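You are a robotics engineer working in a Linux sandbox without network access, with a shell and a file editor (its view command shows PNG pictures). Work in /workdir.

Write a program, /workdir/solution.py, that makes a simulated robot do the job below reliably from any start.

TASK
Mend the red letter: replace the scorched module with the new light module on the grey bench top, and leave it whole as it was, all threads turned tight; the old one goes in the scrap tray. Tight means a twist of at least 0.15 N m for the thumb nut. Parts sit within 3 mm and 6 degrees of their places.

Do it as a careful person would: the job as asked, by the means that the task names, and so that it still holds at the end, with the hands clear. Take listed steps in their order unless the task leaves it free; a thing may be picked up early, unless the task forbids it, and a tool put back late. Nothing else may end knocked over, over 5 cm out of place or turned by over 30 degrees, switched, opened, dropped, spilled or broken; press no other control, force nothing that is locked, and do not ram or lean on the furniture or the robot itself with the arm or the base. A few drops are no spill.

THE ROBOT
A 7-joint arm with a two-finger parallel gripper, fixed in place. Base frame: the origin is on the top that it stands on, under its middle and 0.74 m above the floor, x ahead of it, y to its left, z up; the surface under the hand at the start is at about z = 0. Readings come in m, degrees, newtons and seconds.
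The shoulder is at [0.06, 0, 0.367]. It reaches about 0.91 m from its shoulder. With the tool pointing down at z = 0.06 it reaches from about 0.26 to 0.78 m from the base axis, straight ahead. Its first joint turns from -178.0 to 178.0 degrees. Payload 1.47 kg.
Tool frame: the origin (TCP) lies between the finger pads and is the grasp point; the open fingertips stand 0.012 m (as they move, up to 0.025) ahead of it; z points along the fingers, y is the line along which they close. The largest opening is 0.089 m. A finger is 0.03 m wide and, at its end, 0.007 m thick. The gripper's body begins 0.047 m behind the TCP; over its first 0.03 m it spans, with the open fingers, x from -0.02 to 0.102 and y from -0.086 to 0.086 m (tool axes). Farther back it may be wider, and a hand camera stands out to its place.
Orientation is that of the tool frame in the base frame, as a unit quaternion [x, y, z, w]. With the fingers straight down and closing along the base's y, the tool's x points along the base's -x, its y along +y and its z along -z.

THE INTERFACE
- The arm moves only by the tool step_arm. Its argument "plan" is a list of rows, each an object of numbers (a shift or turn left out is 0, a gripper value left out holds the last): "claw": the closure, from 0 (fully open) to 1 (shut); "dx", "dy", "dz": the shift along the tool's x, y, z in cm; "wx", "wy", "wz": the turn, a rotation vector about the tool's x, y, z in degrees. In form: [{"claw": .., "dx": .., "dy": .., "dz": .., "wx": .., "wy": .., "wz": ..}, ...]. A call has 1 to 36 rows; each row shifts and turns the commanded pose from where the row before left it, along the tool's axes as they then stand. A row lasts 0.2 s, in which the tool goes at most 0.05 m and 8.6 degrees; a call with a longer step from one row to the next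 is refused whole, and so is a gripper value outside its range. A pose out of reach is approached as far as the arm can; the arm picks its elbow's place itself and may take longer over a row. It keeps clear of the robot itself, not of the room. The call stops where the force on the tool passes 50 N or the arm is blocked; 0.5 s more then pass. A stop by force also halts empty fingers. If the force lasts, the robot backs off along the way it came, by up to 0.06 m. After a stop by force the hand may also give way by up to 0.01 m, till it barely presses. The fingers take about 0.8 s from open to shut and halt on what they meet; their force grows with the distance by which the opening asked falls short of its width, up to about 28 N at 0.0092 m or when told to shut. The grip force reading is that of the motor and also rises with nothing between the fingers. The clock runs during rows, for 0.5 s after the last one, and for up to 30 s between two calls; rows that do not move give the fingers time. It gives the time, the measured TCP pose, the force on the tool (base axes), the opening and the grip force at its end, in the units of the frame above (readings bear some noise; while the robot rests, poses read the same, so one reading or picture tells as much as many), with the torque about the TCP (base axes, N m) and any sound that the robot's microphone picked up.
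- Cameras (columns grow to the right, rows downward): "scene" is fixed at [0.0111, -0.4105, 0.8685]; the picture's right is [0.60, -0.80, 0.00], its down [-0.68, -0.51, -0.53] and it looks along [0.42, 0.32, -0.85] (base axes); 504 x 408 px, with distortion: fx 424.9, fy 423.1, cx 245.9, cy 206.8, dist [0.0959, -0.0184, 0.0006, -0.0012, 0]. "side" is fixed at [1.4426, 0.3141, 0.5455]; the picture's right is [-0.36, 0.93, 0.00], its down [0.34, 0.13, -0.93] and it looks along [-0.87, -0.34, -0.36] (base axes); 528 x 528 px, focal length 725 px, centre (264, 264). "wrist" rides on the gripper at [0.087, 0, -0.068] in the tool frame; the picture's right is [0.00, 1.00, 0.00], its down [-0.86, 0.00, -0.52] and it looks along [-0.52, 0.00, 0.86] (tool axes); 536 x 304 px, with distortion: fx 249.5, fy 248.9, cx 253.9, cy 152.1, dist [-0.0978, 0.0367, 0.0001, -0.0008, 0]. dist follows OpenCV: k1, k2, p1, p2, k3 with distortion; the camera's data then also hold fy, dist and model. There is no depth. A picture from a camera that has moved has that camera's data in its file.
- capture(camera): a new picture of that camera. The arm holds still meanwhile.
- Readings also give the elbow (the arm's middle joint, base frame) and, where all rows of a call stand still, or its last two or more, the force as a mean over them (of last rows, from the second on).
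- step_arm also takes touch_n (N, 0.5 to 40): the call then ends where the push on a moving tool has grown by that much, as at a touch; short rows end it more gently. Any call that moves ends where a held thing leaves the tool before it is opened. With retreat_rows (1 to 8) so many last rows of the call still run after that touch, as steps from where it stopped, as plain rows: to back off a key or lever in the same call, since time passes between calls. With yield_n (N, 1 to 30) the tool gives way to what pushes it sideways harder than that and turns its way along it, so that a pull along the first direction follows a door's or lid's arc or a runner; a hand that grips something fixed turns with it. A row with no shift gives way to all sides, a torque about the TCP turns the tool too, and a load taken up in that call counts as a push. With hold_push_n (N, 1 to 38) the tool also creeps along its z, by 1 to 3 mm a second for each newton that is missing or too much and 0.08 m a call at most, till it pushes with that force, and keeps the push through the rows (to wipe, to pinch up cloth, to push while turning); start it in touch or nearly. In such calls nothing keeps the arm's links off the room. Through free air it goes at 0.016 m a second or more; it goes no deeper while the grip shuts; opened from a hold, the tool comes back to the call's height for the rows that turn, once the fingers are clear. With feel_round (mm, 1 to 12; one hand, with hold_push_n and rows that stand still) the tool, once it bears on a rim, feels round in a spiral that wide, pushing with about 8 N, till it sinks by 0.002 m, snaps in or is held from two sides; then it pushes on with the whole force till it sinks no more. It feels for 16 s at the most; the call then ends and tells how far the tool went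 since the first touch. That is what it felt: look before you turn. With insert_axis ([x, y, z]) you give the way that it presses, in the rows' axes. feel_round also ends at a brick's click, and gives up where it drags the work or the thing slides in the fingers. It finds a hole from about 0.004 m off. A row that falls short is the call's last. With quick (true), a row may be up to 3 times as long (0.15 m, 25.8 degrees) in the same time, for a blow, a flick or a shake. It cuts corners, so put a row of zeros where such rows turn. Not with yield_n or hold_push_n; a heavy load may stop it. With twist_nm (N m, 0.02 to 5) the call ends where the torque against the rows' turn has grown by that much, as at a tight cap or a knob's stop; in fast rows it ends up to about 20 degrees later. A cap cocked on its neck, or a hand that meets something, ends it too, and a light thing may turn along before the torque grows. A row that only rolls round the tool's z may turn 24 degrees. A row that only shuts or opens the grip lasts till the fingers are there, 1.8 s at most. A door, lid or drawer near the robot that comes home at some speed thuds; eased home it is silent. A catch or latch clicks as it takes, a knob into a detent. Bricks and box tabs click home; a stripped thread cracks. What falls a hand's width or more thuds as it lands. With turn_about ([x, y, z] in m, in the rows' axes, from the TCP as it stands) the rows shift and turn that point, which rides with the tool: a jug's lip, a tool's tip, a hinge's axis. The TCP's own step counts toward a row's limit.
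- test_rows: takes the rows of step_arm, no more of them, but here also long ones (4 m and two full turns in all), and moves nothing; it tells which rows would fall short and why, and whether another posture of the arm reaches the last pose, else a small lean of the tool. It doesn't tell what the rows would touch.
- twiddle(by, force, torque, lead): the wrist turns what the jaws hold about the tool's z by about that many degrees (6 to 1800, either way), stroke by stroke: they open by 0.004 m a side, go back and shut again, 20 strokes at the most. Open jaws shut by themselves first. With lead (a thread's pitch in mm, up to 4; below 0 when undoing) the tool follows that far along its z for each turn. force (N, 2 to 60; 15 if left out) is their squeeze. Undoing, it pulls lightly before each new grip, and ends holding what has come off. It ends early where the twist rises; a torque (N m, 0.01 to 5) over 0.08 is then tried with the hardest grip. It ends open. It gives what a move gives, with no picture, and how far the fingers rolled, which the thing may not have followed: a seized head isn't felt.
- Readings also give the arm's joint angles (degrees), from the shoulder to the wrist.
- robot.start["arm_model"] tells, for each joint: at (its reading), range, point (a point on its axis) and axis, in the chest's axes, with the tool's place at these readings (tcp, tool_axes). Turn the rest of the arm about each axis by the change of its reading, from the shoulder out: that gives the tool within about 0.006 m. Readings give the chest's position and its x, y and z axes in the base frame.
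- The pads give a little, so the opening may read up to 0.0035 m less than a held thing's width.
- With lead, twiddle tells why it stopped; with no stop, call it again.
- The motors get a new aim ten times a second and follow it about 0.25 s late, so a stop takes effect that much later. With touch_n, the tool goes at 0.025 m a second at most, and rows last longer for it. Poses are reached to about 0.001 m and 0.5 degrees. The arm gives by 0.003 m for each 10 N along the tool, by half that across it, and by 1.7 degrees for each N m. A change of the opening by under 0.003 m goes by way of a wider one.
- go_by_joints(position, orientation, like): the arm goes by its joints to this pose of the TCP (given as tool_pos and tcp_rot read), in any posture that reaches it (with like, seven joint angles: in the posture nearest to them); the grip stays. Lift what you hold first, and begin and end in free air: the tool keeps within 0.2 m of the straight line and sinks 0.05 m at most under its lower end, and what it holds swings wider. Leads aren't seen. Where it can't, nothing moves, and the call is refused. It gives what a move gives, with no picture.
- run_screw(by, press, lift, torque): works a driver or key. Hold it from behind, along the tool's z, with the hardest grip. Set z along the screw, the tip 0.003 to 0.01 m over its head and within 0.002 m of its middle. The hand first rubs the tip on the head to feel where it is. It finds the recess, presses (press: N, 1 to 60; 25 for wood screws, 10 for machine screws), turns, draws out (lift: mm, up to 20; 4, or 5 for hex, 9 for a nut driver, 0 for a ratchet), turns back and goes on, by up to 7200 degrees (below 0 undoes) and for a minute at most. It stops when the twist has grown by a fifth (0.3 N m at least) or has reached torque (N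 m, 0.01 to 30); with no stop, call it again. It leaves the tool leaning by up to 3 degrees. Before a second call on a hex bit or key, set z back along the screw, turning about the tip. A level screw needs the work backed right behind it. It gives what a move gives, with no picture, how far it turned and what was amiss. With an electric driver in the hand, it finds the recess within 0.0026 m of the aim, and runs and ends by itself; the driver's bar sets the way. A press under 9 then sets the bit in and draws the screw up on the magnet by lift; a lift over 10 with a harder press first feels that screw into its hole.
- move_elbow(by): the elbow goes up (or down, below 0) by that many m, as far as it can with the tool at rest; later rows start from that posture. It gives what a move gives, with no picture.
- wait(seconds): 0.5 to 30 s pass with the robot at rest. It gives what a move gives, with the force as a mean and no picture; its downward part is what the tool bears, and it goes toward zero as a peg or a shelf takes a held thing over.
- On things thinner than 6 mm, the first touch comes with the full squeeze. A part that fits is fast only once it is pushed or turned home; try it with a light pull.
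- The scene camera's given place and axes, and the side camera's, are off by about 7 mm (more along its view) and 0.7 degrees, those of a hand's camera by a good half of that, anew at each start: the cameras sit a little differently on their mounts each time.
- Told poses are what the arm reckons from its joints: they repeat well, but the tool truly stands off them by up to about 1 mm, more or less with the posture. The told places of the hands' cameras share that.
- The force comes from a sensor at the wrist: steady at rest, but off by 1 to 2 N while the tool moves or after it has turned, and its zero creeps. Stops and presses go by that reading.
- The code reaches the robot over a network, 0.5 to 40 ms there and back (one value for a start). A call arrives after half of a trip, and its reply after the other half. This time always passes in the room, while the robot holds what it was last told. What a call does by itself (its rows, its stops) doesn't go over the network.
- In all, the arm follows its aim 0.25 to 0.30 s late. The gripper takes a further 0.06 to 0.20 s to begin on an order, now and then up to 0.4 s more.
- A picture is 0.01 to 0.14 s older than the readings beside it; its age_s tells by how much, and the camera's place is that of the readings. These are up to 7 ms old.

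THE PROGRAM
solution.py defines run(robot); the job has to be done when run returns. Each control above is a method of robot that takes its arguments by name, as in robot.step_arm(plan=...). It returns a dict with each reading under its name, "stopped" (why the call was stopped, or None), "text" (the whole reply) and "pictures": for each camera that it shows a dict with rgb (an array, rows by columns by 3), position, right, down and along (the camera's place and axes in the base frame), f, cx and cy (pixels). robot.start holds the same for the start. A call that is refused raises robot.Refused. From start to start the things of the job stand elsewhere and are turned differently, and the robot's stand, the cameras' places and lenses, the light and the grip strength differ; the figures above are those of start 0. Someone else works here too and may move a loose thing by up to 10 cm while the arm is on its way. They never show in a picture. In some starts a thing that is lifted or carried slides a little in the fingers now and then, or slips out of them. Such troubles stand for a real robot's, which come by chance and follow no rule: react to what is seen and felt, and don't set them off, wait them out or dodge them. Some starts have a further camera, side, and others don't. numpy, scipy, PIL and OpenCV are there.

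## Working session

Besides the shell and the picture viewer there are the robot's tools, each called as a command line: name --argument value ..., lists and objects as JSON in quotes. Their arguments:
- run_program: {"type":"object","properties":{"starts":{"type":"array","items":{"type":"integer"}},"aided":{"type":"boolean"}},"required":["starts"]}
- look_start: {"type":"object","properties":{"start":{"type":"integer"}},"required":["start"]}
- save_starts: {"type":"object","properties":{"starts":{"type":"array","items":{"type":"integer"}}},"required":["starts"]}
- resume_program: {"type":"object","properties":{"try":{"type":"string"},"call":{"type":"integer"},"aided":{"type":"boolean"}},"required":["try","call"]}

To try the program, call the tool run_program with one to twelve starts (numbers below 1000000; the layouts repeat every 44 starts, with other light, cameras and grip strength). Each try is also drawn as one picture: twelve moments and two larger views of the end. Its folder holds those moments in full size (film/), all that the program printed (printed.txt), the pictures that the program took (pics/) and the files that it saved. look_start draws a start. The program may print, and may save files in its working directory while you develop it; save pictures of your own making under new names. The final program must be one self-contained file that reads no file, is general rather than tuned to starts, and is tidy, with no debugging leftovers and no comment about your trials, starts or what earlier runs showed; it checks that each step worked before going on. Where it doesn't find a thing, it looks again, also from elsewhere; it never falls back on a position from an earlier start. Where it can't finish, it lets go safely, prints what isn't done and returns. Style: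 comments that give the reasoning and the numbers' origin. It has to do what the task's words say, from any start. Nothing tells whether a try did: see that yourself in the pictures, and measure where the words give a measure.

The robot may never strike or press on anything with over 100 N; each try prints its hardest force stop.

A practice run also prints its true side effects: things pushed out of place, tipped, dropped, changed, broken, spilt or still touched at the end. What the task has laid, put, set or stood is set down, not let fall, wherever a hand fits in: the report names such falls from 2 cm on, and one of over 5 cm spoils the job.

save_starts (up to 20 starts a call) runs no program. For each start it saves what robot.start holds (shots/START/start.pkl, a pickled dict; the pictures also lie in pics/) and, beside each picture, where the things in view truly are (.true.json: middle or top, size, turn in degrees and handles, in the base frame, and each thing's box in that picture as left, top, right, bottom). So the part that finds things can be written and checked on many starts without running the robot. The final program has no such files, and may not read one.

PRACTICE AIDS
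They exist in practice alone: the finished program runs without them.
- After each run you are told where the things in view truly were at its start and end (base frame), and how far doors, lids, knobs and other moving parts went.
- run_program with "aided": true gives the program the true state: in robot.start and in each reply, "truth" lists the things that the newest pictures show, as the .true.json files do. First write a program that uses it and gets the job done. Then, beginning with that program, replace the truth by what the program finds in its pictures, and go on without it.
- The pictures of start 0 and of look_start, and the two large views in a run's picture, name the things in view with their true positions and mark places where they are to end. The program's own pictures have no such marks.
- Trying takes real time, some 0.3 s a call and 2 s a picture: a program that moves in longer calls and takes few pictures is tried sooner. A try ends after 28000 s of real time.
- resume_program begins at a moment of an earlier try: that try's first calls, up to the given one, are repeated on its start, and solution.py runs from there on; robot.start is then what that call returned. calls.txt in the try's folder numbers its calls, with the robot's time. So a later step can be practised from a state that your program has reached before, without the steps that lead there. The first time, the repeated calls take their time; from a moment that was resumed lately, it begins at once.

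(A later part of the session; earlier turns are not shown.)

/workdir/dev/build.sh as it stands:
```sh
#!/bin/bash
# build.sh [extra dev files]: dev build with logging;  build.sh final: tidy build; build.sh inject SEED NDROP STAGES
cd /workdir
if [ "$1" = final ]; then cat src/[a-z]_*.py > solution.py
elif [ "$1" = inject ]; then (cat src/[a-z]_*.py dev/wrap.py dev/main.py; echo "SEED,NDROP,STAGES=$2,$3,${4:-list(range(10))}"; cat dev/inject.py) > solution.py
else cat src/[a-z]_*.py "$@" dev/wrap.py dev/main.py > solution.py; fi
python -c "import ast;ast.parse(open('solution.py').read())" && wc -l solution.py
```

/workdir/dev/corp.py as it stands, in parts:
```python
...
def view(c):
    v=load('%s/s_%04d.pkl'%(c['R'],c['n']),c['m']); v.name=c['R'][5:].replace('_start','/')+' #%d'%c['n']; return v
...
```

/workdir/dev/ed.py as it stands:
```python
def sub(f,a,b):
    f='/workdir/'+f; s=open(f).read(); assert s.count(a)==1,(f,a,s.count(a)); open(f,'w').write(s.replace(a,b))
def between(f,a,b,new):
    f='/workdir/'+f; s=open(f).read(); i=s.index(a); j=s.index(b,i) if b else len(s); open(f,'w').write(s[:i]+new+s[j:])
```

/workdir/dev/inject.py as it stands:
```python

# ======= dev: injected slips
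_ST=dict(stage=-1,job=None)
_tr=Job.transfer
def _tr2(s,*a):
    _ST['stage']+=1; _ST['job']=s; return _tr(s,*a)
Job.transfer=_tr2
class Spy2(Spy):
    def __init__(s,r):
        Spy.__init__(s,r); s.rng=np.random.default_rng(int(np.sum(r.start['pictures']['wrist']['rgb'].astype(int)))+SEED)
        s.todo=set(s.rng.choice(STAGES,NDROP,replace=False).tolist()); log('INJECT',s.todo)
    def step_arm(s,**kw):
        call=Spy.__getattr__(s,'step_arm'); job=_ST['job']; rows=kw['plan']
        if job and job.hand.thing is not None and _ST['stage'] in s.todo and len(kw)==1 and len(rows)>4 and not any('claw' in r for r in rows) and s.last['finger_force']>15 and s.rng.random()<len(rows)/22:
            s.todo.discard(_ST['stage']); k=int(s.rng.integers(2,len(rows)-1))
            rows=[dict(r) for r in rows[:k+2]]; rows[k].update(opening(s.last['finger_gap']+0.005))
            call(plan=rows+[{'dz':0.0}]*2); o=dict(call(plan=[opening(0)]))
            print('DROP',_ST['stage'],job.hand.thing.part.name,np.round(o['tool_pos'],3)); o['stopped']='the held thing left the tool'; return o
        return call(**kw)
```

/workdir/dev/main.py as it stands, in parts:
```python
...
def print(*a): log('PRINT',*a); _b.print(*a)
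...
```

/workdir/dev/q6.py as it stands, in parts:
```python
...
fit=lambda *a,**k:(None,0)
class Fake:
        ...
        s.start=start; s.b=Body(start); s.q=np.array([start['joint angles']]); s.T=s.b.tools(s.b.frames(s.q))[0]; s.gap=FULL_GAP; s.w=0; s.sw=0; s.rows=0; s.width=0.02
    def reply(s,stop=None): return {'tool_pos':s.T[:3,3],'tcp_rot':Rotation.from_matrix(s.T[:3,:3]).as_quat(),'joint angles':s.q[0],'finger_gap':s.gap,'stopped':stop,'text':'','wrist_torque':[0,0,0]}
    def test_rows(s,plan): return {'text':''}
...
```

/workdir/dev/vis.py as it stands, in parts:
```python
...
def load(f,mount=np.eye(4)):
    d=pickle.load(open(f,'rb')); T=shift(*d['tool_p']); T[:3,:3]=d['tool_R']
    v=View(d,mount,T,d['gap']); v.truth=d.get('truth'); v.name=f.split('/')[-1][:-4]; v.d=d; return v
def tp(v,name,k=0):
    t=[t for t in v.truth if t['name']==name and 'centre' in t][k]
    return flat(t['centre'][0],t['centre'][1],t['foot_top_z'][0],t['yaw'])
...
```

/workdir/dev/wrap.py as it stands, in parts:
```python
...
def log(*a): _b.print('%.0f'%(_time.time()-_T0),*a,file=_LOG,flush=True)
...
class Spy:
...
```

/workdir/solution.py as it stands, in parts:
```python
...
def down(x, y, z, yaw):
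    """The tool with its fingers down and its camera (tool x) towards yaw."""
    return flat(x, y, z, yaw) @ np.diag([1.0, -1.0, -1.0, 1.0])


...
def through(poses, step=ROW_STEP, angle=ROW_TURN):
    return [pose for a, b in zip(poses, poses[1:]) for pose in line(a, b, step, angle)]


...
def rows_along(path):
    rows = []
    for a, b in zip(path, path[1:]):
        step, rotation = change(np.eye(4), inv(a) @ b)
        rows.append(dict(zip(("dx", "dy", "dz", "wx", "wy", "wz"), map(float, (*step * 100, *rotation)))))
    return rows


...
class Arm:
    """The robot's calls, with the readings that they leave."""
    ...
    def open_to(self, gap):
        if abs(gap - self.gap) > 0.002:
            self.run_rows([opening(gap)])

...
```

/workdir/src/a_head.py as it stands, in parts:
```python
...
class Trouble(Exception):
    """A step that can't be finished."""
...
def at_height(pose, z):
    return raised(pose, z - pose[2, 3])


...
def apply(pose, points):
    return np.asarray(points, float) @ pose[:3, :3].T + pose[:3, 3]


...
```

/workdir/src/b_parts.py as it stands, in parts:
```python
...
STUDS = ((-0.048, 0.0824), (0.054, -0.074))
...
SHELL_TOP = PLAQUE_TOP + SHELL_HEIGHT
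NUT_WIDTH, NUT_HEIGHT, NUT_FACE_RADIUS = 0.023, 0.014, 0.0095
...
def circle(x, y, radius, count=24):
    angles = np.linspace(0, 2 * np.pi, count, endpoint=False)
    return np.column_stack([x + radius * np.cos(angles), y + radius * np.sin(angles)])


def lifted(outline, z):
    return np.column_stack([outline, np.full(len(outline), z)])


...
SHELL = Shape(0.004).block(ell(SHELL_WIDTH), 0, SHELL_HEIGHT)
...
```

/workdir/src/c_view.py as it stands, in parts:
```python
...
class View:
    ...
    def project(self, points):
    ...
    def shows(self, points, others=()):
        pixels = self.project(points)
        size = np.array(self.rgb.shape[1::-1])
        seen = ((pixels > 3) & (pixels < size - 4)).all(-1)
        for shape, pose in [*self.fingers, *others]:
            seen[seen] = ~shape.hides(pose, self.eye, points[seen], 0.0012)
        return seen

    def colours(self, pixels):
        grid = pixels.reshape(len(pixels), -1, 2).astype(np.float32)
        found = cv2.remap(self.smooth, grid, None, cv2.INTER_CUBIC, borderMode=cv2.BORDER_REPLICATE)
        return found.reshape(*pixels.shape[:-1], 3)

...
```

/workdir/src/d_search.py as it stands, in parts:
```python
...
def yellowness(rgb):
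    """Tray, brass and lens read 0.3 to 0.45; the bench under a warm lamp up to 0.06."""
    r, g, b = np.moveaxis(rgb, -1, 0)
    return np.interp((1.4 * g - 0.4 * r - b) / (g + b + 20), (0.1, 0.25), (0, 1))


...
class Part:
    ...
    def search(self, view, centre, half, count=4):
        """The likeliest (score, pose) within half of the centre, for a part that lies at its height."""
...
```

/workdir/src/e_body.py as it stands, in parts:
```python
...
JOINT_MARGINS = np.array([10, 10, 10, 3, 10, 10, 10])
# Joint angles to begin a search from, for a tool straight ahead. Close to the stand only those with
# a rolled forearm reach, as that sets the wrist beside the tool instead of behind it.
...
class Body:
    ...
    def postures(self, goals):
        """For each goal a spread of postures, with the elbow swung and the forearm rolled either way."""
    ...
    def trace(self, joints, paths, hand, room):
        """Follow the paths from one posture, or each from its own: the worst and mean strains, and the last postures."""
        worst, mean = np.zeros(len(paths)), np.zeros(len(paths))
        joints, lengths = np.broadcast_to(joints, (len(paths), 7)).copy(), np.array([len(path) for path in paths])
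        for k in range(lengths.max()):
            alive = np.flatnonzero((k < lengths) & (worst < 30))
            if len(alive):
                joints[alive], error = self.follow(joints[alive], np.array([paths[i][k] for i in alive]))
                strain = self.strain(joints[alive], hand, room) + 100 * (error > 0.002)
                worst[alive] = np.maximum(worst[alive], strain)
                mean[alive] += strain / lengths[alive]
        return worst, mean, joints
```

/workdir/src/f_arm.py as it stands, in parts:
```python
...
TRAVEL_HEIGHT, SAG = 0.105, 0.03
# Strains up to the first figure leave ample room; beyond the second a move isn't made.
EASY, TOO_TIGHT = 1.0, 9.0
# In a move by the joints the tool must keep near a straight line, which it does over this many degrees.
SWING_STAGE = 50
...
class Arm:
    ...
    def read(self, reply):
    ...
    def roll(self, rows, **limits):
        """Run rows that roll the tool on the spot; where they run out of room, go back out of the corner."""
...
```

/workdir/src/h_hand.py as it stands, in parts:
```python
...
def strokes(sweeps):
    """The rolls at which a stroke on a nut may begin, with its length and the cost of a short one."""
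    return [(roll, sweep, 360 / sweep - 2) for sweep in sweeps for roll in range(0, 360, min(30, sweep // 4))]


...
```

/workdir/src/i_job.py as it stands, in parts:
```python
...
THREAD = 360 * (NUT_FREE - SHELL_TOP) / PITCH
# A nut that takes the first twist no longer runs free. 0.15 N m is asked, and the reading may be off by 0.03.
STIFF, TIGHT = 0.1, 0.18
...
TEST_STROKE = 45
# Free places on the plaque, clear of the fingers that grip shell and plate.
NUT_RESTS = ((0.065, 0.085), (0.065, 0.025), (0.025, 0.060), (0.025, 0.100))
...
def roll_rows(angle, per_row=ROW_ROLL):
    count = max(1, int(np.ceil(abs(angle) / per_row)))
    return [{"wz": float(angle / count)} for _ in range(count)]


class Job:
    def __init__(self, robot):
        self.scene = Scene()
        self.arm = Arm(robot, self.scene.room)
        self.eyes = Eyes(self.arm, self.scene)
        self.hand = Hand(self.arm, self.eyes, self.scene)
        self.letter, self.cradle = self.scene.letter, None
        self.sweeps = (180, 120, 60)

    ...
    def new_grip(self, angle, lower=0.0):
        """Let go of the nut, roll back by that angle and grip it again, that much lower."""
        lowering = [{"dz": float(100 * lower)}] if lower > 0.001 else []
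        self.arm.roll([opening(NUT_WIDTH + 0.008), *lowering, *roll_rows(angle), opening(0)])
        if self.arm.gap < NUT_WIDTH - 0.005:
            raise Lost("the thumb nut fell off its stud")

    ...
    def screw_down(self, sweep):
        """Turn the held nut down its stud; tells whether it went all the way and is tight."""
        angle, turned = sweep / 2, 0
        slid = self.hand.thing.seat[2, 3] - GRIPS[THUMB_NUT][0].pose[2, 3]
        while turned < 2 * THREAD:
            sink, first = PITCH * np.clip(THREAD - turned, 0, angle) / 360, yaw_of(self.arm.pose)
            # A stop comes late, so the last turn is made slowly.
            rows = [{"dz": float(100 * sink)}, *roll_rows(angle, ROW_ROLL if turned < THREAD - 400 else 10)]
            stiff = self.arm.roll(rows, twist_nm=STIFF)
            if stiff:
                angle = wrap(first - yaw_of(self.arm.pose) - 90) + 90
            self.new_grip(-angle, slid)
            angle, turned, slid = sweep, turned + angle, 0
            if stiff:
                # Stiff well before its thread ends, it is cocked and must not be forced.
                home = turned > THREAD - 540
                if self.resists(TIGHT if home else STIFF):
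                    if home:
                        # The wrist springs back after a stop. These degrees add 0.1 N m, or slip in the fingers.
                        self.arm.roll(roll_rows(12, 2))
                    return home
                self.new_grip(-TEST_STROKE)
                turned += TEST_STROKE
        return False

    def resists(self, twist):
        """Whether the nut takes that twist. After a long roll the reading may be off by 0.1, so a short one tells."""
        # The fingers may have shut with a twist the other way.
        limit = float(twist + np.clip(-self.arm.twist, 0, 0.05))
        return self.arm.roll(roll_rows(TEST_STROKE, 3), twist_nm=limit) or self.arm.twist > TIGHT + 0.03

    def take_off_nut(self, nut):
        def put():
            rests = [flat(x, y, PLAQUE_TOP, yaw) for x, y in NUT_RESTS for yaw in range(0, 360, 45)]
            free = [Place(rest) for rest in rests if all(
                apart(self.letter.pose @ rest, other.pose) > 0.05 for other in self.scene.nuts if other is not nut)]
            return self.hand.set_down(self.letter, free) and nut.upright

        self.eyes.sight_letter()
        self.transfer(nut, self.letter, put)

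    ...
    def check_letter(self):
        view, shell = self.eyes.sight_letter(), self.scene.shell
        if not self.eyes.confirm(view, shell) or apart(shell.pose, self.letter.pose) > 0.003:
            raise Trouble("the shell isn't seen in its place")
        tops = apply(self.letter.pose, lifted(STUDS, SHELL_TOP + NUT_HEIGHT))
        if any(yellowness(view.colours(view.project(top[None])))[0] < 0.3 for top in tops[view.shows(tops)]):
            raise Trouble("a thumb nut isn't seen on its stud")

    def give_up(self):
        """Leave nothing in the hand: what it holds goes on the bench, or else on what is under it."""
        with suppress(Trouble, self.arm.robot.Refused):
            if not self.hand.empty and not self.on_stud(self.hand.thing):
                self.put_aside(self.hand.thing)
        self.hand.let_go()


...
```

```bash
cd /workdir && cat > /tmp/e2.py <<'E'
exec(open('/workdir/dev/ed.py').read())
sub('src/f_arm.py','''# Strains up to the first figure leave ample room; beyond the second a move isn't made.
EASY, TOO_TIGHT = 1.0, 9.0
''','')
sub('src/e_body.py','''# Joint angles to begin''','''# Strains up to the first figure leave ample room; beyond the second a move isn't made.
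EASY, TOO_TIGHT = 1.0, 9.0
# Joint angles to begin''')
sub('src/e_body.py','''        """Follow the paths from one posture, or each from its own: the worst and mean strains, and the last postures."""
''','''        """Follow the paths from one posture, or each from its own.

        Gives their worst strains, their mean strains (with a fine for being too tight), and the last postures.
        """
''')
sub('src/e_body.py',"        return worst, mean, joints","        return worst, mean + 100 * (worst >= TOO_TIGHT), joints")
sub('src/h_hand.py',"range(0, 360, min(30, sweep // 4))]","range(0, 360, 30 if sweep > 60 else 15)]")
sub('src/i_job.py',"self.sweeps = (180, 120, 60)","self.sweeps = (180, 120, 60, 30)")
between('src/i_job.py','''# A nut that takes the first''','''# Free places''','''# Twists: one that a free nut doesn't take; the 0.15 N m asked, with the 0.03 by which a reading may be off;
# and the one aimed for, at which a weak grip slips.
STIFF, TIGHT, AMPLE = 0.1, 0.18, 0.24
''')
between('src/i_job.py','''            if stiff:
                # Stiff well before''','''    def take_off_nut''','''            if stiff:
                # Stiff well before its thread ends, it is cocked and must not be forced.
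                home = turned > THREAD - 540
                twist, rolled = self.wring(AMPLE if home else STIFF, min(sweep, 45))
                if twist > (TIGHT if home else STIFF):
                    return home
                self.new_grip(-rolled)
                turned += rolled
        return False

    def wring(self, enough, angle):
        """Roll on until the nut takes that twist, by that angle at most. Gives the highest twist, and the roll.

        After a long roll the reading may be off by 0.1, and after a stop the wrist springs back.
        So this goes by small steps, and reads at rest.
        """
        twist, rolled = 0, 0
        while twist <= enough and rolled < angle:
            self.arm.roll(roll_rows(3))
            twist, rolled = max(twist, self.arm.twist), rolled + 3
        return twist, rolled

''')
between('src/i_job.py','''        tops = apply(self.letter.pose''','''
    def give_up''','''        for stud in STUDS:
            # Where a lamp is mirrored in its top, only the rim keeps its colour.
            rim = apply(self.letter.pose, lifted(circle(*stud, NUT_FACE_RADIUS), SHELL_TOP + NUT_HEIGHT))
            if view.shows(rim).all() and yellowness(view.colours(view.project(rim))).max() < 0.3:
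                raise Trouble("a thumb nut isn't seen on its stud")
''')
sub('dev/q6.py',"'wrist_torque':[0,0,0]","'wrist_torque':[0,0,0.3]")
E
python /tmp/e2.py; OMP_NUM_THREADS=1 python dev/q6.py 1 28; cat > /tmp/t3.py <<'E'
exec(open('/workdir/dev/vis.py').read())
for d in sorted(glob.glob('runs/02[25]_*')):
    if 'check_letter' not in open(d+'/log.txt').read(): continue
    v=load(sorted(glob.glob(d+'/s_*.pkl'))[-1],pickle.load(open(d+'/mount.pkl','rb')))
    L=at_height(fit([v],SHELL,tp(v,'letter shell'))[0],0); o=[]
    for stud in STUDS:
      for dx in (0,0.03):
        rim=apply(L,lifted(circle(stud[0]-dx*(stud[0]>0),stud[1]-dx*(stud[0]<0),NUT_FACE_RADIUS),SHELL_TOP+NUT_HEIGHT)); y=yellowness(v.colours(v.project(rim)))
        o.append('%s %.2f %.2f'%('Y' if v.shows(rim).all() else 'n',y.max(),y.mean()))
    print(d,o)
E
python /tmp/t3.py
```

```text
28 0JJ   1JJJJ 4JJJJc4.0 1JJJJJJJJ 0     0     1c1.0 0     0     0     6     0     sim 619 cpu 36s
runs/022_start0 ['Y 1.00 0.51', 'n 0.00 0.00', 'Y 1.00 1.00', 'Y 0.00 0.00']
runs/022_start10 ['n 0.99 0.50', 'Y 0.00 0.00', 'n 0.17 0.01', 'Y 0.00 0.00']
runs/022_start105 ['Y 1.00 0.54', 'Y 0.00 0.00', 'n 0.56 0.06', 'n 0.00 0.00']
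runs/022_start34 ['Y 1.00 0.60', 'Y 0.00 0.00', 'Y 1.00 1.00', 'Y 0.00 0.00']
runs/022_start46 ['Y 1.00 0.95', 'Y 0.00 0.00', 'Y 1.00 0.55', 'Y 0.00 0.00']
runs/022_start91 ['Y 1.00 0.54', 'Y 0.00 0.00', 'Y 1.00 0.71', 'Y 0.00 0.00']
runs/025_start113 ['n 1.00 0.59', 'Y 0.00 0.00', 'Y 1.00 0.78', 'Y 0.00 0.00']
runs/025_start124 ['Y 1.00 0.50', 'Y 0.00 0.00', 'Y 1.00 1.00', 'Y 0.00 0.00']
runs/025_start131 ['n 1.00 0.52', 'n 0.00 0.00', 'n 0.90 0.31', 'Y 0.00 0.00']
runs/025_start135 ['Y 1.00 0.58', 'Y 0.00 0.00', 'Y 1.00 0.94', 'Y 0.00 0.00']
runs/025_start139 ['Y 1.00 0.52', 'Y 0.00 0.00', 'Y 1.00 0.82', 'Y 0.00 0.00']
runs/025_start143 ['Y 1.00 0.51', 'n 0.00 0.00', 'Y 1.00 1.00', 'Y 0.00 0.00']
runs/025_start148 ['Y 1.00 1.00', 'Y 0.00 0.00', 'Y 1.00 0.71', 'Y 0.00 0.00']
runs/025_start152 ['Y 1.00 0.53', 'Y 0.00 0.00', 'Y 1.00 0.77', 'Y 0.00 0.00']
runs/025_start157 ['Y 1.00 0.53', 'n 0.00 0.00', 'n 0.48 0.24', 'Y 0.00 0.00']
runs/025_start41 ['Y 1.00 1.00', 'Y 0.00 0.00', 'Y 1.00 0.63', 'n 0.00 0.00']
runs/025_start66 ['Y 1.00 0.90', 'Y 0.00 0.00', 'Y 1.00 0.80', 'Y 0.00 0.00']
```

```bash
cd /workdir && dev/build.sh
```

```text
2180 solution.py
```

run_program --starts '[224,226,229,233,239,241,244,247,248,249,252,258]'

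```text
start 224: the program ran to its end; ended at 946 s after 532 calls; force stops 0; side effects: none; picture: runs/026_start224/film.png
truly, at the start (base frame, m): light module middle [0.018, -0.304, 0.008], turned 167.0 degrees; letter shell middle [0.256, -0.215, 0.03], turned 180.0 degrees; thumb nut middle [0.304, -0.297, 0.057], turned 180.0 degrees; thumb nut middle [0.202, -0.141, 0.057], turned 180.0 degrees; scrap tray top [0.513, -0.236, 0.004], turned 165.0 degrees; scrap tray middle [0.513, -0.236, 0.013], turned 165.0 degrees; letter plaque middle [0.257, -0.215, 0.03], turned 180.0 degrees; leaflet middle [0.283, -0.487, 0.133], turned -180.0 degrees
truly, at the end (base frame, m): light module middle [0.302, -0.199, 0.021], turned -90.0 degrees; letter shell middle [0.254, -0.219, 0.03], turned -179.0 degrees; thumb nut middle [0.303, -0.3, 0.057], turned 43.0 degrees; thumb nut middle [0.2, -0.145, 0.057], turned 146.0 degrees; scorched module middle [0.513, -0.236, 0.012], turned -134.0 degrees; scrap tray top [0.513, -0.236, 0.004], turned 165.0 degrees; letter plaque middle [0.256, -0.218, 0.03], turned -180.0 degrees; leaflet middle [0.283, -0.487, 0.133], turned -180.0 degrees; scrap tray middle [0.513, -0.236, 0.013], turned 165.0 degrees
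The letter is mended.

start 226: the program ran to its end; ended at 903 s after 517 calls; force stops 0; side effects: none; picture: runs/026_start226/film.png
truly, at the start (base frame, m): light module middle [0.062, -0.262, 0.008], turned 119.0 degrees; letter shell middle [0.256, -0.215, 0.03], turned 180.0 degrees; thumb nut middle [0.304, -0.297, 0.057], turned 180.0 degrees; thumb nut middle [0.202, -0.141, 0.057], turned 180.0 degrees; scrap tray top [0.554, -0.183, 0.004], turned 166.0 degrees; scrap tray middle [0.554, -0.183, 0.013], turned 166.0 degrees; letter plaque middle [0.257, -0.215, 0.03], turned 180.0 degrees
truly, at the end (base frame, m): letter shell middle [0.254, -0.214, 0.03], turned -180.0 degrees; thumb nut middle [0.302, -0.296, 0.057], turned 75.0 degrees; thumb nut middle [0.2, -0.14, 0.057], turned -2.0 degrees; scorched module middle [0.553, -0.187, 0.012], turned -134.0 degrees; scrap tray top [0.554, -0.183, 0.004], turned 166.0 degrees; letter plaque middle [0.255, -0.214, 0.03], turned -180.0 degrees; leaflet middle [0.289, -0.464, 0.133], turned -177.0 degrees; scrap tray middle [0.554, -0.183, 0.013], turned 166.0 degrees
The letter is mended.

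start 229: the program ran to its end; ended at 730 s after 406 calls; force stops 0; side effects: none; picture: runs/026_start229/film.png
truly, at the start (base frame, m): light module middle [0.293, 0.139, 0.008], turned -155.0 degrees; letter shell middle [0.315, 0.356, 0.03], turned -90.0 degrees; thumb nut middle [0.397, 0.404, 0.057], turned -90.0 degrees; thumb nut middle [0.241, 0.302, 0.057], turned -90.0 degrees; scrap tray top [0.292, 0.606, 0.004], turned -112.0 degrees; leaflet middle [0.574, 0.29, 0.133], turned -92.0 degrees; letter plaque middle [0.315, 0.358, 0.03], turned -90.0 degrees
truly, at the end (base frame, m): light module middle [0.3, 0.405, 0.021], turned -180.0 degrees; letter shell middle [0.32, 0.357, 0.03], turned -90.0 degrees; thumb nut middle [0.4, 0.404, 0.057], turned 166.0 degrees; thumb nut middle [0.244, 0.303, 0.057], turned 167.0 degrees; scorched module middle [0.292, 0.606, 0.012], turned -22.0 degrees; scrap tray top [0.292, 0.606, 0.004], turned -112.0 degrees; letter plaque middle [0.318, 0.358, 0.03], turned -90.0 degrees; leaflet middle [0.574, 0.29, 0.133], turned -92.0 degrees; scrap tray middle [0.292, 0.606, 0.013], turned -112.0 degrees
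The letter is mended.

start 233: the program ran to its end; ended at 786 s after 432 calls; force stops 0; side effects: none; picture: runs/026_start233/film.png
truly, at the start (base frame, m): light module middle [0.118, -0.265, 0.008], turned -50.0 degrees; letter shell middle [0.306, -0.215, 0.03], turned 180.0 degrees; thumb nut middle [0.354, -0.297, 0.057], turned 180.0 degrees; thumb nut middle [0.252, -0.141, 0.057], turned 180.0 degrees; scrap tray top [0.617, -0.302, 0.004], turned 157.0 degrees; letter plaque middle [0.307, -0.215, 0.03], turned 180.0 degrees; scrap tray middle [0.617, -0.302, 0.013], turned 157.0 degrees
truly, at the end (base frame, m): light module middle [0.358, -0.206, 0.021], turned 88.0 degrees; letter shell middle [0.31, -0.222, 0.03], turned 178.0 degrees; thumb nut middle [0.356, -0.306, 0.057], turned 61.0 degrees; thumb nut middle [0.258, -0.147, 0.057], turned 74.0 degrees; scorched module middle [0.619, -0.305, 0.012], turned -53.0 degrees; scrap tray top [0.617, -0.302, 0.004], turned 157.0 degrees; letter plaque middle [0.311, -0.223, 0.03], turned 179.0 degrees; leaflet middle [0.425, -0.488, 0.133], turned -179.0 degrees; scrap tray middle [0.617, -0.302, 0.013], turned 157.0 degrees
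The letter is mended.

start 239: the program ran to its end; ended at 783 s after 451 calls; force stops 0; side effects: none; picture: runs/026_start239/film.png
truly, at the start (base frame, m): light module middle [-0.012, -0.158, 0.008], turned 169.0 degrees; letter shell middle [0.206, -0.315, 0.03], turned 180.0 degrees; thumb nut middle [0.254, -0.397, 0.057], turned 180.0 degrees; thumb nut middle [0.152, -0.241, 0.057], turned 180.0 degrees; scrap tray top [0.435, -0.325, 0.004], turned 156.0 degrees; letter plaque middle [0.207, -0.315, 0.03], turned 180.0 degrees; leaflet middle [0.195, -0.596, 0.133], turned 179.0 degrees
truly, at the end (base frame, m): light module middle [0.25, -0.296, 0.021], turned 90.0 degrees; letter shell middle [0.202, -0.314, 0.03], turned -179.0 degrees; thumb nut middle [0.251, -0.396, 0.057], turned 74.0 degrees; thumb nut middle [0.148, -0.241, 0.057], turned 70.0 degrees; scorched module middle [0.436, -0.325, 0.012], turned -114.0 degrees; scrap tray top [0.435, -0.325, 0.004], turned 156.0 degrees; letter plaque middle [0.204, -0.315, 0.03], turned -180.0 degrees; leaflet middle [0.195, -0.596, 0.133], turned 179.0 degrees; scrap tray middle [0.435, -0.325, 0.013], turned 156.0 degrees
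The letter is mended.

start 241: the program ran to its end; ended at 776 s after 429 calls; force stops 0; side effects: none; picture: runs/026_start241/film.png
truly, at the start (base frame, m): light module middle [0.052, -0.292, 0.008], turned -138.0 degrees; letter shell middle [0.256, -0.265, 0.03], turned 180.0 degrees; thumb nut middle [0.304, -0.347, 0.057], turned 180.0 degrees; thumb nut middle [0.202, -0.191, 0.057], turned 180.0 degrees; scrap tray top [0.567, -0.108, 0.004], turned 166.0 degrees; scrap tray middle [0.567, -0.108, 0.013], turned 166.0 degrees; letter plaque middle [0.257, -0.265, 0.03], turned 180.0 degrees
truly, at the end (base frame, m): light module middle [0.303, -0.304, 0.021], turned -90.0 degrees; light module middle [0.302, -0.248, 0.021], turned -90.0 degrees; light module middle [0.299, -0.192, 0.021], turned 180.0 degrees; light module middle [0.244, -0.192, 0.021], turned 180.0 degrees; reflector plate middle [0.254, -0.266, 0.026], turned 180.0 degrees; letter shell middle [0.255, -0.266, 0.03], turned -180.0 degrees; thumb nut middle [0.302, -0.348, 0.057], turned 81.0 degrees; thumb nut middle [0.201, -0.192, 0.057], turned 136.0 degrees; scorched module middle [0.568, -0.104, 0.012], turned -133.0 degrees; scrap tray top [0.567, -0.108, 0.004], turned 166.0 degrees; letter plaque middle [0.256, -0.266, 0.03], turned 180.0 degrees; leaflet middle [0.229, -0.521, 0.133], turned 177.0 degrees; scrap tray middle [0.567, -0.108, 0.013], turned 166.0 degrees
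The letter is mended.

start 244: the program ran to its end; ended at 1070 s after 599 calls; force stops 0; side effects: none; picture: runs/026_start244/film.png
truly, at the start (base frame, m): light module middle [-0.011, -0.225, 0.008], turned -152.0 degrees; letter shell middle [0.256, -0.215, 0.03], turned 180.0 degrees; thumb nut middle [0.304, -0.297, 0.057], turned 180.0 degrees; thumb nut middle [0.202, -0.141, 0.057], turned 180.0 degrees; scrap tray top [0.519, -0.172, 0.004], turned -171.0 degrees; letter plaque middle [0.257, -0.215, 0.03], turned 180.0 degrees; leaflet middle [0.248, -0.475, 0.133], turned -173.0 degrees; scrap tray middle [0.519, -0.172, 0.013], turned -171.0 degrees
truly, at the end (base frame, m): light module middle [0.312, -0.205, 0.021], turned -91.0 degrees; letter shell middle [0.266, -0.222, 0.03], turned 179.0 degrees; thumb nut middle [0.311, -0.305, 0.057], turned -164.0 degrees; thumb nut middle [0.212, -0.147, 0.057], turned -46.0 degrees; scorched module middle [0.518, -0.171, 0.012], turned -80.0 degrees; scrap tray top [0.519, -0.172, 0.004], turned -171.0 degrees; letter plaque middle [0.266, -0.222, 0.03], turned 179.0 degrees; leaflet middle [0.248, -0.475, 0.133], turned -173.0 degrees; scrap tray middle [0.519, -0.172, 0.013], turned -171.0 degrees
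The letter is mended.

start 247: the program ran to its end; ended at 765 s after 416 calls; force stops 0; side effects: none; picture: runs/026_start247/film.png
truly, at the start (base frame, m): light module middle [0.381, 0.028, 0.008], turned -35.0 degrees; letter shell middle [0.306, -0.215, 0.03], turned 180.0 degrees; thumb nut middle [0.354, -0.297, 0.057], turned 180.0 degrees; thumb nut middle [0.252, -0.141, 0.057], turned 180.0 degrees; scrap tray top [0.576, -0.112, 0.004], turned 156.0 degrees; scrap tray middle [0.576, -0.112, 0.013], turned 156.0 degrees; letter plaque middle [0.307, -0.215, 0.03], turned 180.0 degrees
truly, at the end (base frame, m): light module middle [0.356, -0.199, 0.021], turned -91.0 degrees; letter shell middle [0.308, -0.217, 0.03], turned 180.0 degrees; thumb nut middle [0.356, -0.299, 0.057], turned 74.0 degrees; thumb nut middle [0.255, -0.142, 0.057], turned 86.0 degrees; scorched module middle [0.576, -0.111, 0.012], turned -114.0 degrees; scrap tray top [0.576, -0.112, 0.004], turned 156.0 degrees; letter plaque middle [0.31, -0.217, 0.03], turned 180.0 degrees; leaflet middle [0.377, -0.492, 0.133], turned 178.0 degrees; scrap tray middle [0.576, -0.112, 0.013], turned 156.0 degrees
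The letter is mended.

start 248: the program ran to its end; ended at 2011 s after 1013 calls; force stops 0; side effects: none; picture: runs/026_start248/film.png
truly, at the start (base frame, m): light module middle [0.014, -0.212, 0.008], turned -85.0 degrees; letter shell middle [0.256, -0.115, 0.03], turned 180.0 degrees; thumb nut middle [0.304, -0.197, 0.057], turned 180.0 degrees; thumb nut middle [0.202, -0.041, 0.057], turned 180.0 degrees; scrap tray top [0.629, -0.023, 0.004], turned 171.0 degrees; leaflet middle [0.226, -0.361, 0.133], turned 178.0 degrees; letter plaque middle [0.257, -0.115, 0.03], turned 180.0 degrees
truly, at the end (base frame, m): light module middle [0.3, -0.095, 0.021], turned -90.0 degrees; letter shell middle [0.255, -0.114, 0.03], turned -180.0 degrees; thumb nut middle [0.302, -0.196, 0.057], turned -136.0 degrees; thumb nut middle [0.454, -0.111, 0.007], turned -106.0 degrees; scorched module middle [0.63, -0.022, 0.013], turned -54.0 degrees; scrap tray top [0.629, -0.023, 0.004], turned 171.0 degrees; scrap tray middle [0.629, -0.023, 0.013], turned 171.0 degrees; letter plaque middle [0.255, -0.114, 0.03], turned -180.0 degrees; leaflet middle [0.226, -0.361, 0.133], turned 178.0 degrees
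Stopped, because the arm has no room for the move. Not done: screw the second thumb nut tight; check the finished letter.

start 249: the program ran to its end; ended at 753 s after 420 calls; force stops 0; side effects: none; picture: runs/026_start249/film.png
truly, at the start (base frame, m): light module middle [0.152, -0.242, 0.008], turned -46.0 degrees; letter shell middle [0.306, -0.215, 0.03], turned 180.0 degrees; thumb nut middle [0.354, -0.297, 0.057], turned 180.0 degrees; thumb nut middle [0.252, -0.141, 0.057], turned 180.0 degrees; scrap tray top [0.678, -0.143, 0.004], turned 167.0 degrees; scrap tray middle [0.678, -0.143, 0.013], turned 167.0 degrees; letter plaque middle [0.307, -0.215, 0.03], turned 180.0 degrees
truly, at the end (base frame, m): light module middle [0.351, -0.192, 0.021], turned 90.0 degrees; letter shell middle [0.303, -0.21, 0.03], turned -180.0 degrees; thumb nut middle [0.352, -0.292, 0.057], turned 78.0 degrees; thumb nut middle [0.249, -0.137, 0.057], turned 147.0 degrees; scorched module middle [0.679, -0.142, 0.012], turned -44.0 degrees; scrap tray top [0.678, -0.143, 0.004], turned 167.0 degrees; letter plaque middle [0.305, -0.211, 0.03], turned -180.0 degrees; leaflet middle [0.291, -0.498, 0.133], turned 179.0 degrees; scrap tray middle [0.678, -0.143, 0.013], turned 167.0 degrees
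The letter is mended.

start 252: the program ran to its end; ended at 933 s after 531 calls; force stops 0; side effects: none; picture: runs/026_start252/film.png
truly, at the start (base frame, m): light module middle [0.308, 0.045, 0.008], turned -79.0 degrees; letter shell middle [0.256, -0.215, 0.03], turned 180.0 degrees; thumb nut middle [0.304, -0.297, 0.057], turned 180.0 degrees; thumb nut middle [0.202, -0.141, 0.057], turned 180.0 degrees; scrap tray top [0.5, -0.136, 0.004], turned -146.0 degrees; scrap tray middle [0.5, -0.136, 0.013], turned -146.0 degrees; letter plaque middle [0.257, -0.215, 0.03], turned 180.0 degrees
truly, at the end (base frame, m): light module middle [0.303, -0.2, 0.021], turned -90.0 degrees; letter shell middle [0.255, -0.218, 0.03], turned 180.0 degrees; thumb nut middle [0.303, -0.301, 0.057], turned -6.0 degrees; thumb nut middle [0.201, -0.145, 0.057], turned 141.0 degrees; scorched module middle [0.502, -0.136, 0.012], turned -56.0 degrees; scrap tray top [0.5, -0.136, 0.004], turned -146.0 degrees; letter plaque middle [0.256, -0.219, 0.03], turned 180.0 degrees; leaflet middle [0.191, -0.476, 0.133], turned -178.0 degrees; scrap tray middle [0.5, -0.136, 0.013], turned -146.0 degrees
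The letter is mended.

start 258: the program ran to its end; ended at 949 s after 532 calls; force stops 0; side effects: none; picture: runs/026_start258/film.png
truly, at the start (base frame, m): light module middle [0.045, -0.177, 0.008], turned -49.0 degrees; letter shell middle [0.256, -0.215, 0.03], turned 180.0 degrees; thumb nut middle [0.304, -0.297, 0.057], turned 180.0 degrees; thumb nut middle [0.202, -0.141, 0.057], turned 180.0 degrees; scrap tray top [0.524, -0.151, 0.004], turned -177.0 degrees; scrap tray middle [0.524, -0.151, 0.013], turned -177.0 degrees; letter plaque middle [0.257, -0.215, 0.03], turned 180.0 degrees
truly, at the end (base frame, m): light module middle [0.305, -0.196, 0.021], turned -89.0 degrees; letter shell middle [0.257, -0.215, 0.03], turned -180.0 degrees; thumb nut middle [0.306, -0.296, 0.057], turned 80.0 degrees; thumb nut middle [0.202, -0.141, 0.057], turned -156.0 degrees; scorched module middle [0.525, -0.15, 0.012], turned -87.0 degrees; scrap tray top [0.524, -0.151, 0.004], turned -177.0 degrees; letter plaque middle [0.258, -0.214, 0.03], turned -180.0 degrees; leaflet middle [0.202, -0.465, 0.133], turned -179.0 degrees; scrap tray middle [0.524, -0.151, 0.013], turned -177.0 degrees
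The letter is mended.
```

```bash
cd /workdir; grep -n ">> \|plan_joints\|short\|UNSEEN\|REFUSED" runs/026_start248/log.txt | grep -v "shut_on\|look_round\|>> grasp\|>> pick" | awk -F: '$1>1' | sed 's/^[0-9]*://' | tail -75 | cut -c1-190
```

```text
1597    plan_joints cost 134.30 worst 30.42 opt 1 h 0.27 [-77. -23. -25. 148. -12.  54.  -8.] 1.3s
1601    plan_joints cost 5.47 worst 2.49 opt 123 h 0.17 [-150.  -12.   36.  127.   15.   78. -156.] 1.9s
1614 >> put_aside light module(4.9 -219.6 38.1 y93.8 t0.1)
1614 >> set_down
1614 >> bring
1625 >> release
1638 >> seat light module(452.1 -175.8 39.7 y-73.2 t0.2)
1638 >> bring letter(253.9 -115.8 -0.0 y179.9 t0.0)
1640    plan_joints cost 1.75 worst 0.00 opt 1 h 0.17 [-96.  38.  93. 147. 127. -51. 128.] 1.2s
1643 >> let_go
1644 >> find_loose light module(452.0 -175.8 140.5 y-73.4 t0.5)
1645 >> poses_of_small light module(452.0 -175.8 140.5 y-73.4 t0.5)
1674 >> fetch light module(448.0 -177.5 0.0 y102.7 t0.0)
1685 >> seat light module(448.1 -177.9 40.0 y102.5 t0.0)
1685 >> bring letter(253.9 -115.8 -0.0 y179.9 t0.0)
1688    plan_joints cost 1.73 worst 0.00 opt 1 h 0.17 [  94.   68. -134.  150.   41.   89.   25.] 1.1s
1694 >> insert
1708 >> release letter(252.1 -114.5 -0.0 y-179.9 t0.0)
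1710 >> put_back_plate
1710 >> sight_letter
1714 >> transfer reflector plate(358.6 170.7 40.0 y45.5 t0.0) letter(251.6 -113.9 -0.0 y-180.0 t0.0)
1714 >> fetch reflector plate(358.6 170.7 40.0 y45.5 t0.0)
1726 >> seat reflector plate(357.3 170.3 80.0 y45.4 t0.0)
1726 >> bring letter(251.6 -113.9 -0.0 y-180.0 t0.0)
1728    plan_joints cost 1.78 worst 0.00 opt 0 h 0.17 [-82.  48.  89. 121. 128. -69. 121.] 0.7s
1732 REFUSED go_by_joints it found no way there; nothing moved [-61.  32.  73. 131.  99. -44. 106.] [ 0.51 -0.1   0.2 ]
1738 >> insert
1745 >> release letter(252.4 -114.0 -0.0 y-179.9 t0.0)
1749 >> put_back_shell
1749 >> sight_letter
1752 >> transfer red shell(371.8 124.1 -0.0 y-149.9 t0.0) letter(252.8 -113.5 -0.0 y-179.9 t0.0)
1752 >> fetch red shell(371.8 124.1 -0.0 y-149.9 t0.0)
1764 >> seat red shell(370.9 125.3 39.8 y-150.1 t0.2)
1764 >> bring letter(252.8 -113.5 -0.0 y-179.9 t0.0)
1769 >> insert
1781 >> release letter(253.0 -114.3 -0.0 y-180.0 t0.0)
1784 >> put_back_nut thumb nut(227.7 -214.8 10.0 y-0.1 t0.0)
1784 >> sight_letter
1787 >> transfer thumb nut(228.6 -212.7 10.0 y-0.0 t0.0) letter(253.1 -112.6 -0.0 y180.0 t0.0)
1787 >> fetch thumb nut(228.6 -212.7 10.0 y-0.0 t0.0)
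1798 >> bring letter(253.1 -112.6 -0.0 y180.0 t0.0)
1806 >> insert
1826 >> screw_down
1974 >> wring
1996 >> release letter(253.1 -113.0 -0.0 y-179.9 t0.0)
1999 >> put_back_nut thumb nut(187.0 -137.5 10.0 y-179.7 t0.0)
1999 >> sight_letter
2001 >> transfer thumb nut(186.3 -136.7 10.0 y-179.7 t0.0) letter(252.6 -112.3 -0.0 y-179.7 t0.0)
2001 >> fetch thumb nut(186.3 -136.7 10.0 y-179.7 t0.0)
2003    plan_joints cost 9.67 worst 6.63 opt 5 h 0.17 [  56.   33. -127.  135. -152.  -68.  123.] 1.0s
2004    plan_joints cost 9.16 worst 6.94 opt 5 h 0.20 [  29.   48. -100.  146. -124.  -61.   98.] 1.0s
2005    plan_joints cost 8.80 worst 6.60 opt 5 h 0.22 [  26.   49. -100.  139. -126.  -66.  102.] 1.1s
2006    plan_joints cost 9.68 worst 6.73 opt 5 h 0.25 [  37.   26. -107.  110. -155.  -79.  132.] 1.3s
2007    plan_joints cost 9.58 worst 6.65 opt 5 h 0.27 [  26.   26.  -98.  101. -154.  -84.  133.] 1.3s
2023 >> put_aside thumb nut(197.6 -133.9 48.5 y-179.7 t0.0)
2023 >> set_down
2023 >> bring
2041 >> release
2055 >> bring letter(252.6 -112.3 -0.0 y-179.7 t0.0)
2059    plan_joints cost 11.77 worst 7.18 opt 19 h 0.17 [  47.   50. -100.  114. -130.  -83.   52.] 1.4s
2082 #984 test_rows {'n': 4} {'would fall short': "row 1, 2 (row 1: the arm would meet the robot's body; short by 0.021 m and 0.0 degrees; another posture of the arm reaches the last pose)"}
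2084    plan_joints cost 11.78 worst 7.93 opt 9 h 0.20 [  42.   51.  -98.  104. -130.  -88.   -4.] 1.7s
2100 #988 test_rows {'n': 4} {'would fall short': "row 2, 3, 4 (row 2: the arm would meet the robot's body; short by 0.0 m and 68.0 degrees; another posture of the arm reaches the last pose)
2101    plan_joints cost 12.35 worst 5.49 opt 38 h 0.22 [  37.   54.  -90.  104. -125.  -82.   55.] 1.6s
2118 #992 test_rows {'n': 4} {'would fall short': "row 1, 2 (row 1: the arm would meet the robot's body; short by 0.023 m and 0.0 degrees; another posture of the arm reaches the last pose)"}
2120    plan_joints cost 12.50 worst 8.24 opt 20 h 0.25 [  32.   55.  -89.   94. -125.  -87.   29.] 1.6s
2133 #996 test_rows {'n': 4} {'would fall short': "row 2, 3, 4 (row 2: the arm would meet the robot's body; short by 0.0 m and 66.0 degrees; another posture of the arm reaches the last pose)
2135    plan_joints cost 12.59 worst 7.88 opt 21 h 0.27 [  28.   59.  -83.   90. -122.  -84.    0.] 1.6s
2152 #1000 test_rows {'n': 4} {'would fall short': "row 2, 3, 4 (row 2: the arm would meet the robot's body; short by 0.0 m and 34.0 degrees; another posture of the arm reaches the last pose
2152 >> give_up
2152 >> put_aside thumb nut(198.7 -39.4 79.4 y90.3 t0.2)
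2152 >> set_down
2152 >> bring
2164 >> release
2166 >> let_go
```

```bash
cd /workdir && cat > dev/tw2.py <<'E'
import sys,re,glob
for d in sorted(glob.glob(f'/workdir/runs/{sys.argv[1]}_*')):
    out=[];on=0
    for l in open(d+'/log.txt'):
        if '>> screw_down' in l: out.append('||')
        elif '>> wring' in l: on=1; out.append('W')
        elif on and re.search(r'#\d+ step n=1 ',l): out.append('%.0f'%(100*eval(re.search(r' T (\[.*?\])',l)[1])[2]))
        else: on=0
    print(d.split('/')[-1][4:],' '.join(out)[:int(sys.argv[2]) if len(sys.argv)>2 else 300])
E
python dev/tw2.py 026
```

```text
start224 || W 13 14 18 25 || W 12 23 29
start226 || W 7 3 10 11 -1 14 13 18 21 17 29 || W 11 15 13 17 23 11 30
start229 || W 16 19 17 11 12 5 13 17 24 18 28 || W 3 8 11 -3 12 13 12 18 20 25
start233 || W 13 17 21 20 25 || W 14 4 21 16 15 10 6 10 21 18 31
start239 || W 6 9 9 13 10 6 12 16 21 16 13 29 || W 9 9 16 17 16 13 9 10 19 18 18 21 24 29
start241 || W 8 12 12 7 11 11 17 21 27 || W 5 10 8 13 10 4 16 18 15 25
start244 || W 17 21 20 16 13 11 5 13 20 25 || || W 10 13 9 12 5 10 14 21 14 24 27
start247 || W 7 1 12 10 13 5 13 17 18 19 26 || W 10 8 11 15 20 21 26
start248 || W 13 13 13 19 19 11 13 6 9 12 26
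start249 || W 17 19 12 7 4 10 18 21 20 25 || W 10 16 16 11 14 1 23 25
start252 || W 11 4 10 14 19 17 22 25 || W 20 18 11 5 7 22 24 24 32
start258 || W 14 18 15 11 10 10 17 17 25 || W 6 7 11 15 9 16 17 26
```

```bash
cd /workdir && grep -c "would fall" runs/02[56]_*/log.txt | grep -v ":0"; grep -B1 "would fall" runs/026_start248/log.txt | sed -e 's/ F \[[^]]*\] T \[[^]]*\]//' | cut -c1-200; grep -n ">> take_off\|>> scrap\|>> fit_new\|>> put_back\|left the tool" runs/026_start248/log.txt | cut -c1-110; grep -A12 ">> unscrew" runs/026_start248/log.txt | sed -e 's/ F \[[^]]*\] T \[[^]]*\]//' | tail -13 | cut -c1-160
```

```text
runs/026_start248/log.txt:5
2082 #983 step n=20 t1951 (199.1 -40.8 108.1 y60.7 t0.4) g22.4/28 q [68, 28, -107, 174, -117, -30, 18] 
2082 #984 test_rows {'n': 4} {'would fall short': "row 1, 2 (row 1: the arm would meet the robot's body; short by 0.021 m and 0.0 degrees; another posture of the arm reaches the last pose)"}
--
2098 #987 step n=21 t1962 (199.3 -38.8 108.5 y120.7 t0.3) g22.4/28 q [69, 26, -107, 173, -120, -29, -37] 
2100 #988 test_rows {'n': 4} {'would fall short': "row 2, 3, 4 (row 2: the arm would meet the robot's body; short by 0.0 m and 68.0 degrees; another posture of the arm reaches the last pose)"}
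--
2118 #991 step n=21 t1974 (198.7 -39.5 108.3 y60.5 t0.5) g22.4/27 q [66, 32, -105, 175, -112, -34, 14] 
2118 #992 test_rows {'n': 4} {'would fall short': "row 1, 2 (row 1: the arm would meet the robot's body; short by 0.023 m and 0.0 degrees; another posture of the arm reaches the last pose)"}
--
2133 #995 step n=22 t1985 (200.1 -38.6 108.0 y90.7 t0.5) g22.4/28 q [69, 24, -107, 173, -120, -28, -7] 
2133 #996 test_rows {'n': 4} {'would fall short': "row 2, 3, 4 (row 2: the arm would meet the robot's body; short by 0.0 m and 66.0 degrees; another posture of the arm reaches the last pose)"}
--
2151 #999 step n=22 t1997 (199.3 -39.5 107.3 y120.7 t0.2) g22.4/28 q [67, 30, -105, 174, -115, -32, -42] 
2152 #1000 test_rows {'n': 4} {'would fall short': "row 2, 3, 4 (row 2: the arm would meet the robot's body; short by 0.0 m and 34.0 degrees; another posture of the arm reaches the last pose)"}
83:56 >> take_off_nut thumb nut(302.7 -196.6 50.0 y179.9 t0.0)
158:269 >> take_off_nut thumb nut(201.0 -39.5 50.0 y179.7 t0.0)
287:665 >> take_off_shell
358:723 >> take_off_plate
407:758 >> scrap_old_module
461:788 #274 go_b  t505 (635.2 -132.0 149.6 y-65.3 t23.6) F [1.0, 1.6, 2.1] T [-0.11, 0.12, -0.04] g0.0/22 q [
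1375:1579 >> fit_new_module
1454:1643 #780 step n=7 t1601 (452.6 -175.6 169.7 y-73.5 t0.3) F [-0.14, 0.06, -0.07] T [0.0, -0.01, -0.02] g0
1532:1710 >> put_back_plate
1589:1749 >> put_back_shell
1638:1784 >> put_back_nut thumb nut(227.7 -214.8 10.0 y-0.1 t0.0)
1726:1999 >> put_back_nut thumb nut(187.0 -137.5 10.0 y-179.7 t0.0)
272 >> unscrew thumb nut(200.7 -38.8 50.0 y179.6 t0.0)
272 >> grasp thumb nut(200.7 -38.8 50.0 y179.6 t0.0)
273    plan_rows n72 cost 132.02 worst 30.05 opt 5 0.5s
274    plan_joints cost 12.06 worst 4.83 opt 33 h 0.17 [  48.   49. -100.  113. -131.  -82.  160.] 1.2s
276 #85 step n=4 t179 (267.5 -122.0 170.8 y89.8 t0.3) g37.1/0 q [-36, -30, 8, 174, 6, 36, -124] 
278 #86 go_b  t181 (419.8 -204.2 218.9 y46.7 t25.1) g37.1/0 q [-16, -11, -18, 158, -28, 7, -53] 
279 #87 go_b  t183 (522.5 -208.3 244.2 y20.6 t41.6) g37.1/0 q [6, 10, -46, 143, -64, -22, 19] 
280 #88 go_b  t185 (514.2 -140.9 248.4 y-12.3 t34.5) g37.1/0 q [26, 28, -71, 128, -98, -50, 90] 
281 #89 go_b  t188 (406.9 -96.2 320.1 y-45.4 t0.2) g37.1/0 q [48, 50, -100, 114, -130, -82, 159] 
284 #90 step n=19 t192 (199.9 -38.2 117.5 y-45.4 t0.4) g37.1/0 q [70, 38, -106, 174, -114, -40, 124] 
284 #91 test_rows {'n': 4} {}
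285 #92 cap wrist
285    confirm thumb nut (200.7 -38.8 50.0 y179.6 t0.0) -> (200.9 -42.2 50.0 y179.6 t0.0) share 0.72 
```

```bash
cd /workdir && cat > /tmp/x.py <<'E'
def _exp(robot):
    import re
    arm=Arm(robot,lambda p: 1+0*p[...,0]); out=[]
    for gap in (0.037,0.0228):
      arm.open_to(gap)
      for z in (0.079,0.04):
        o=[]
        for yaw in range(-90,181,15):
            path=through([arm.pose,down(0.226,-0.04,0.118,-30),down(0.226,-0.04,0.118,(yaw-30)/2),down(0.226,-0.04,0.118,yaw),down(0.226,-0.04,z,yaw)],0.03,20); n=len(path)
            path+=[down(0.226-0.002*k,-0.04,z,yaw) for k in range(1,21)]
            r=robot.r.test_rows(plan=rows_along([arm.pose,*path]))['text']
            m=re.search(r'\(row (\d+): ([^;]*)',r)
            x=226-2*(int(m[1])-n) if m else 0; o.append('%d:%d%s'%(yaw,x,'' if not m or 'body' in m[2] else '*')); out.append((gap,z,yaw,x,m and m[2]))
        _b.print(gap,z,*o)
    pickle.dump(out,open('lim.pkl','wb'))
def run(robot): _exp(Spy(robot))
E
cat src/[a-z]_*.py dev/wrap.py /tmp/x.py > solution.py
```

```text
(no output)
```

resume_program --try "022_start72" --call 90 --aided true

```text
start 72: the program ran to its end; ended at 197 s after 77 calls; force stops 0; side effects: none; picture: runs/027_start72/film.png
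truly, at the start (base frame, m): light module middle [0.014, -0.212, 0.008], turned -85.0 degrees; letter shell middle [0.256, -0.115, 0.03], turned 180.0 degrees; thumb nut middle [0.304, -0.197, 0.057], turned 180.0 degrees; thumb nut middle [0.202, -0.041, 0.057], turned 180.0 degrees; scrap tray top [0.629, -0.023, 0.004], turned 171.0 degrees; leaflet middle [0.226, -0.361, 0.133], turned 178.0 degrees; letter plaque middle [0.257, -0.115, 0.03], turned 180.0 degrees
truly, at the end (base frame, m): light module middle [0.014, -0.212, 0.008], turned -85.0 degrees; letter shell middle [0.255, -0.114, 0.03], turned 180.0 degrees; thumb nut middle [0.23, -0.214, 0.017], turned 102.0 degrees; thumb nut middle [0.202, -0.04, 0.057], turned 180.0 degrees; scrap tray top [0.629, -0.023, 0.004], turned 171.0 degrees; letter plaque middle [0.257, -0.114, 0.03], turned 180.0 degrees; leaflet middle [0.226, -0.361, 0.133], turned 178.0 degrees; scrap tray middle [0.629, -0.023, 0.013], turned 171.0 degrees
0.037 0.079 -90:200 -75:0 -60:0 -45:0 -30:0 -15:0 0:0 15:0 30:0 45:192 60:202 75:202 90:200 105:0 120:186 135:212 150:230 165:230 180:232
0.037 0.04 -90:204 -75:202 -60:196 -45:0 -30:0 -15:0 0:192 15:186 30:0 45:186 60:196 75:202 90:204 105:202 120:196 135:218 150:232 165:232 180:234
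0.0228 0.079 -90:194 -75:0 -60:0 -45:0 -30:0 -15:0 0:0 15:0 30:0 45:188 60:196 75:196 90:194 105:0 120:186 135:212 150:230 165:230 180:232
0.0228 0.04 -90:198 -75:196 -60:192 -45:0 -30:0 -15:0 0:192 15:186 30:0 45:0 60:192 75:196 90:198 105:196 120:192 135:218 150:232 165:232 180:234
```

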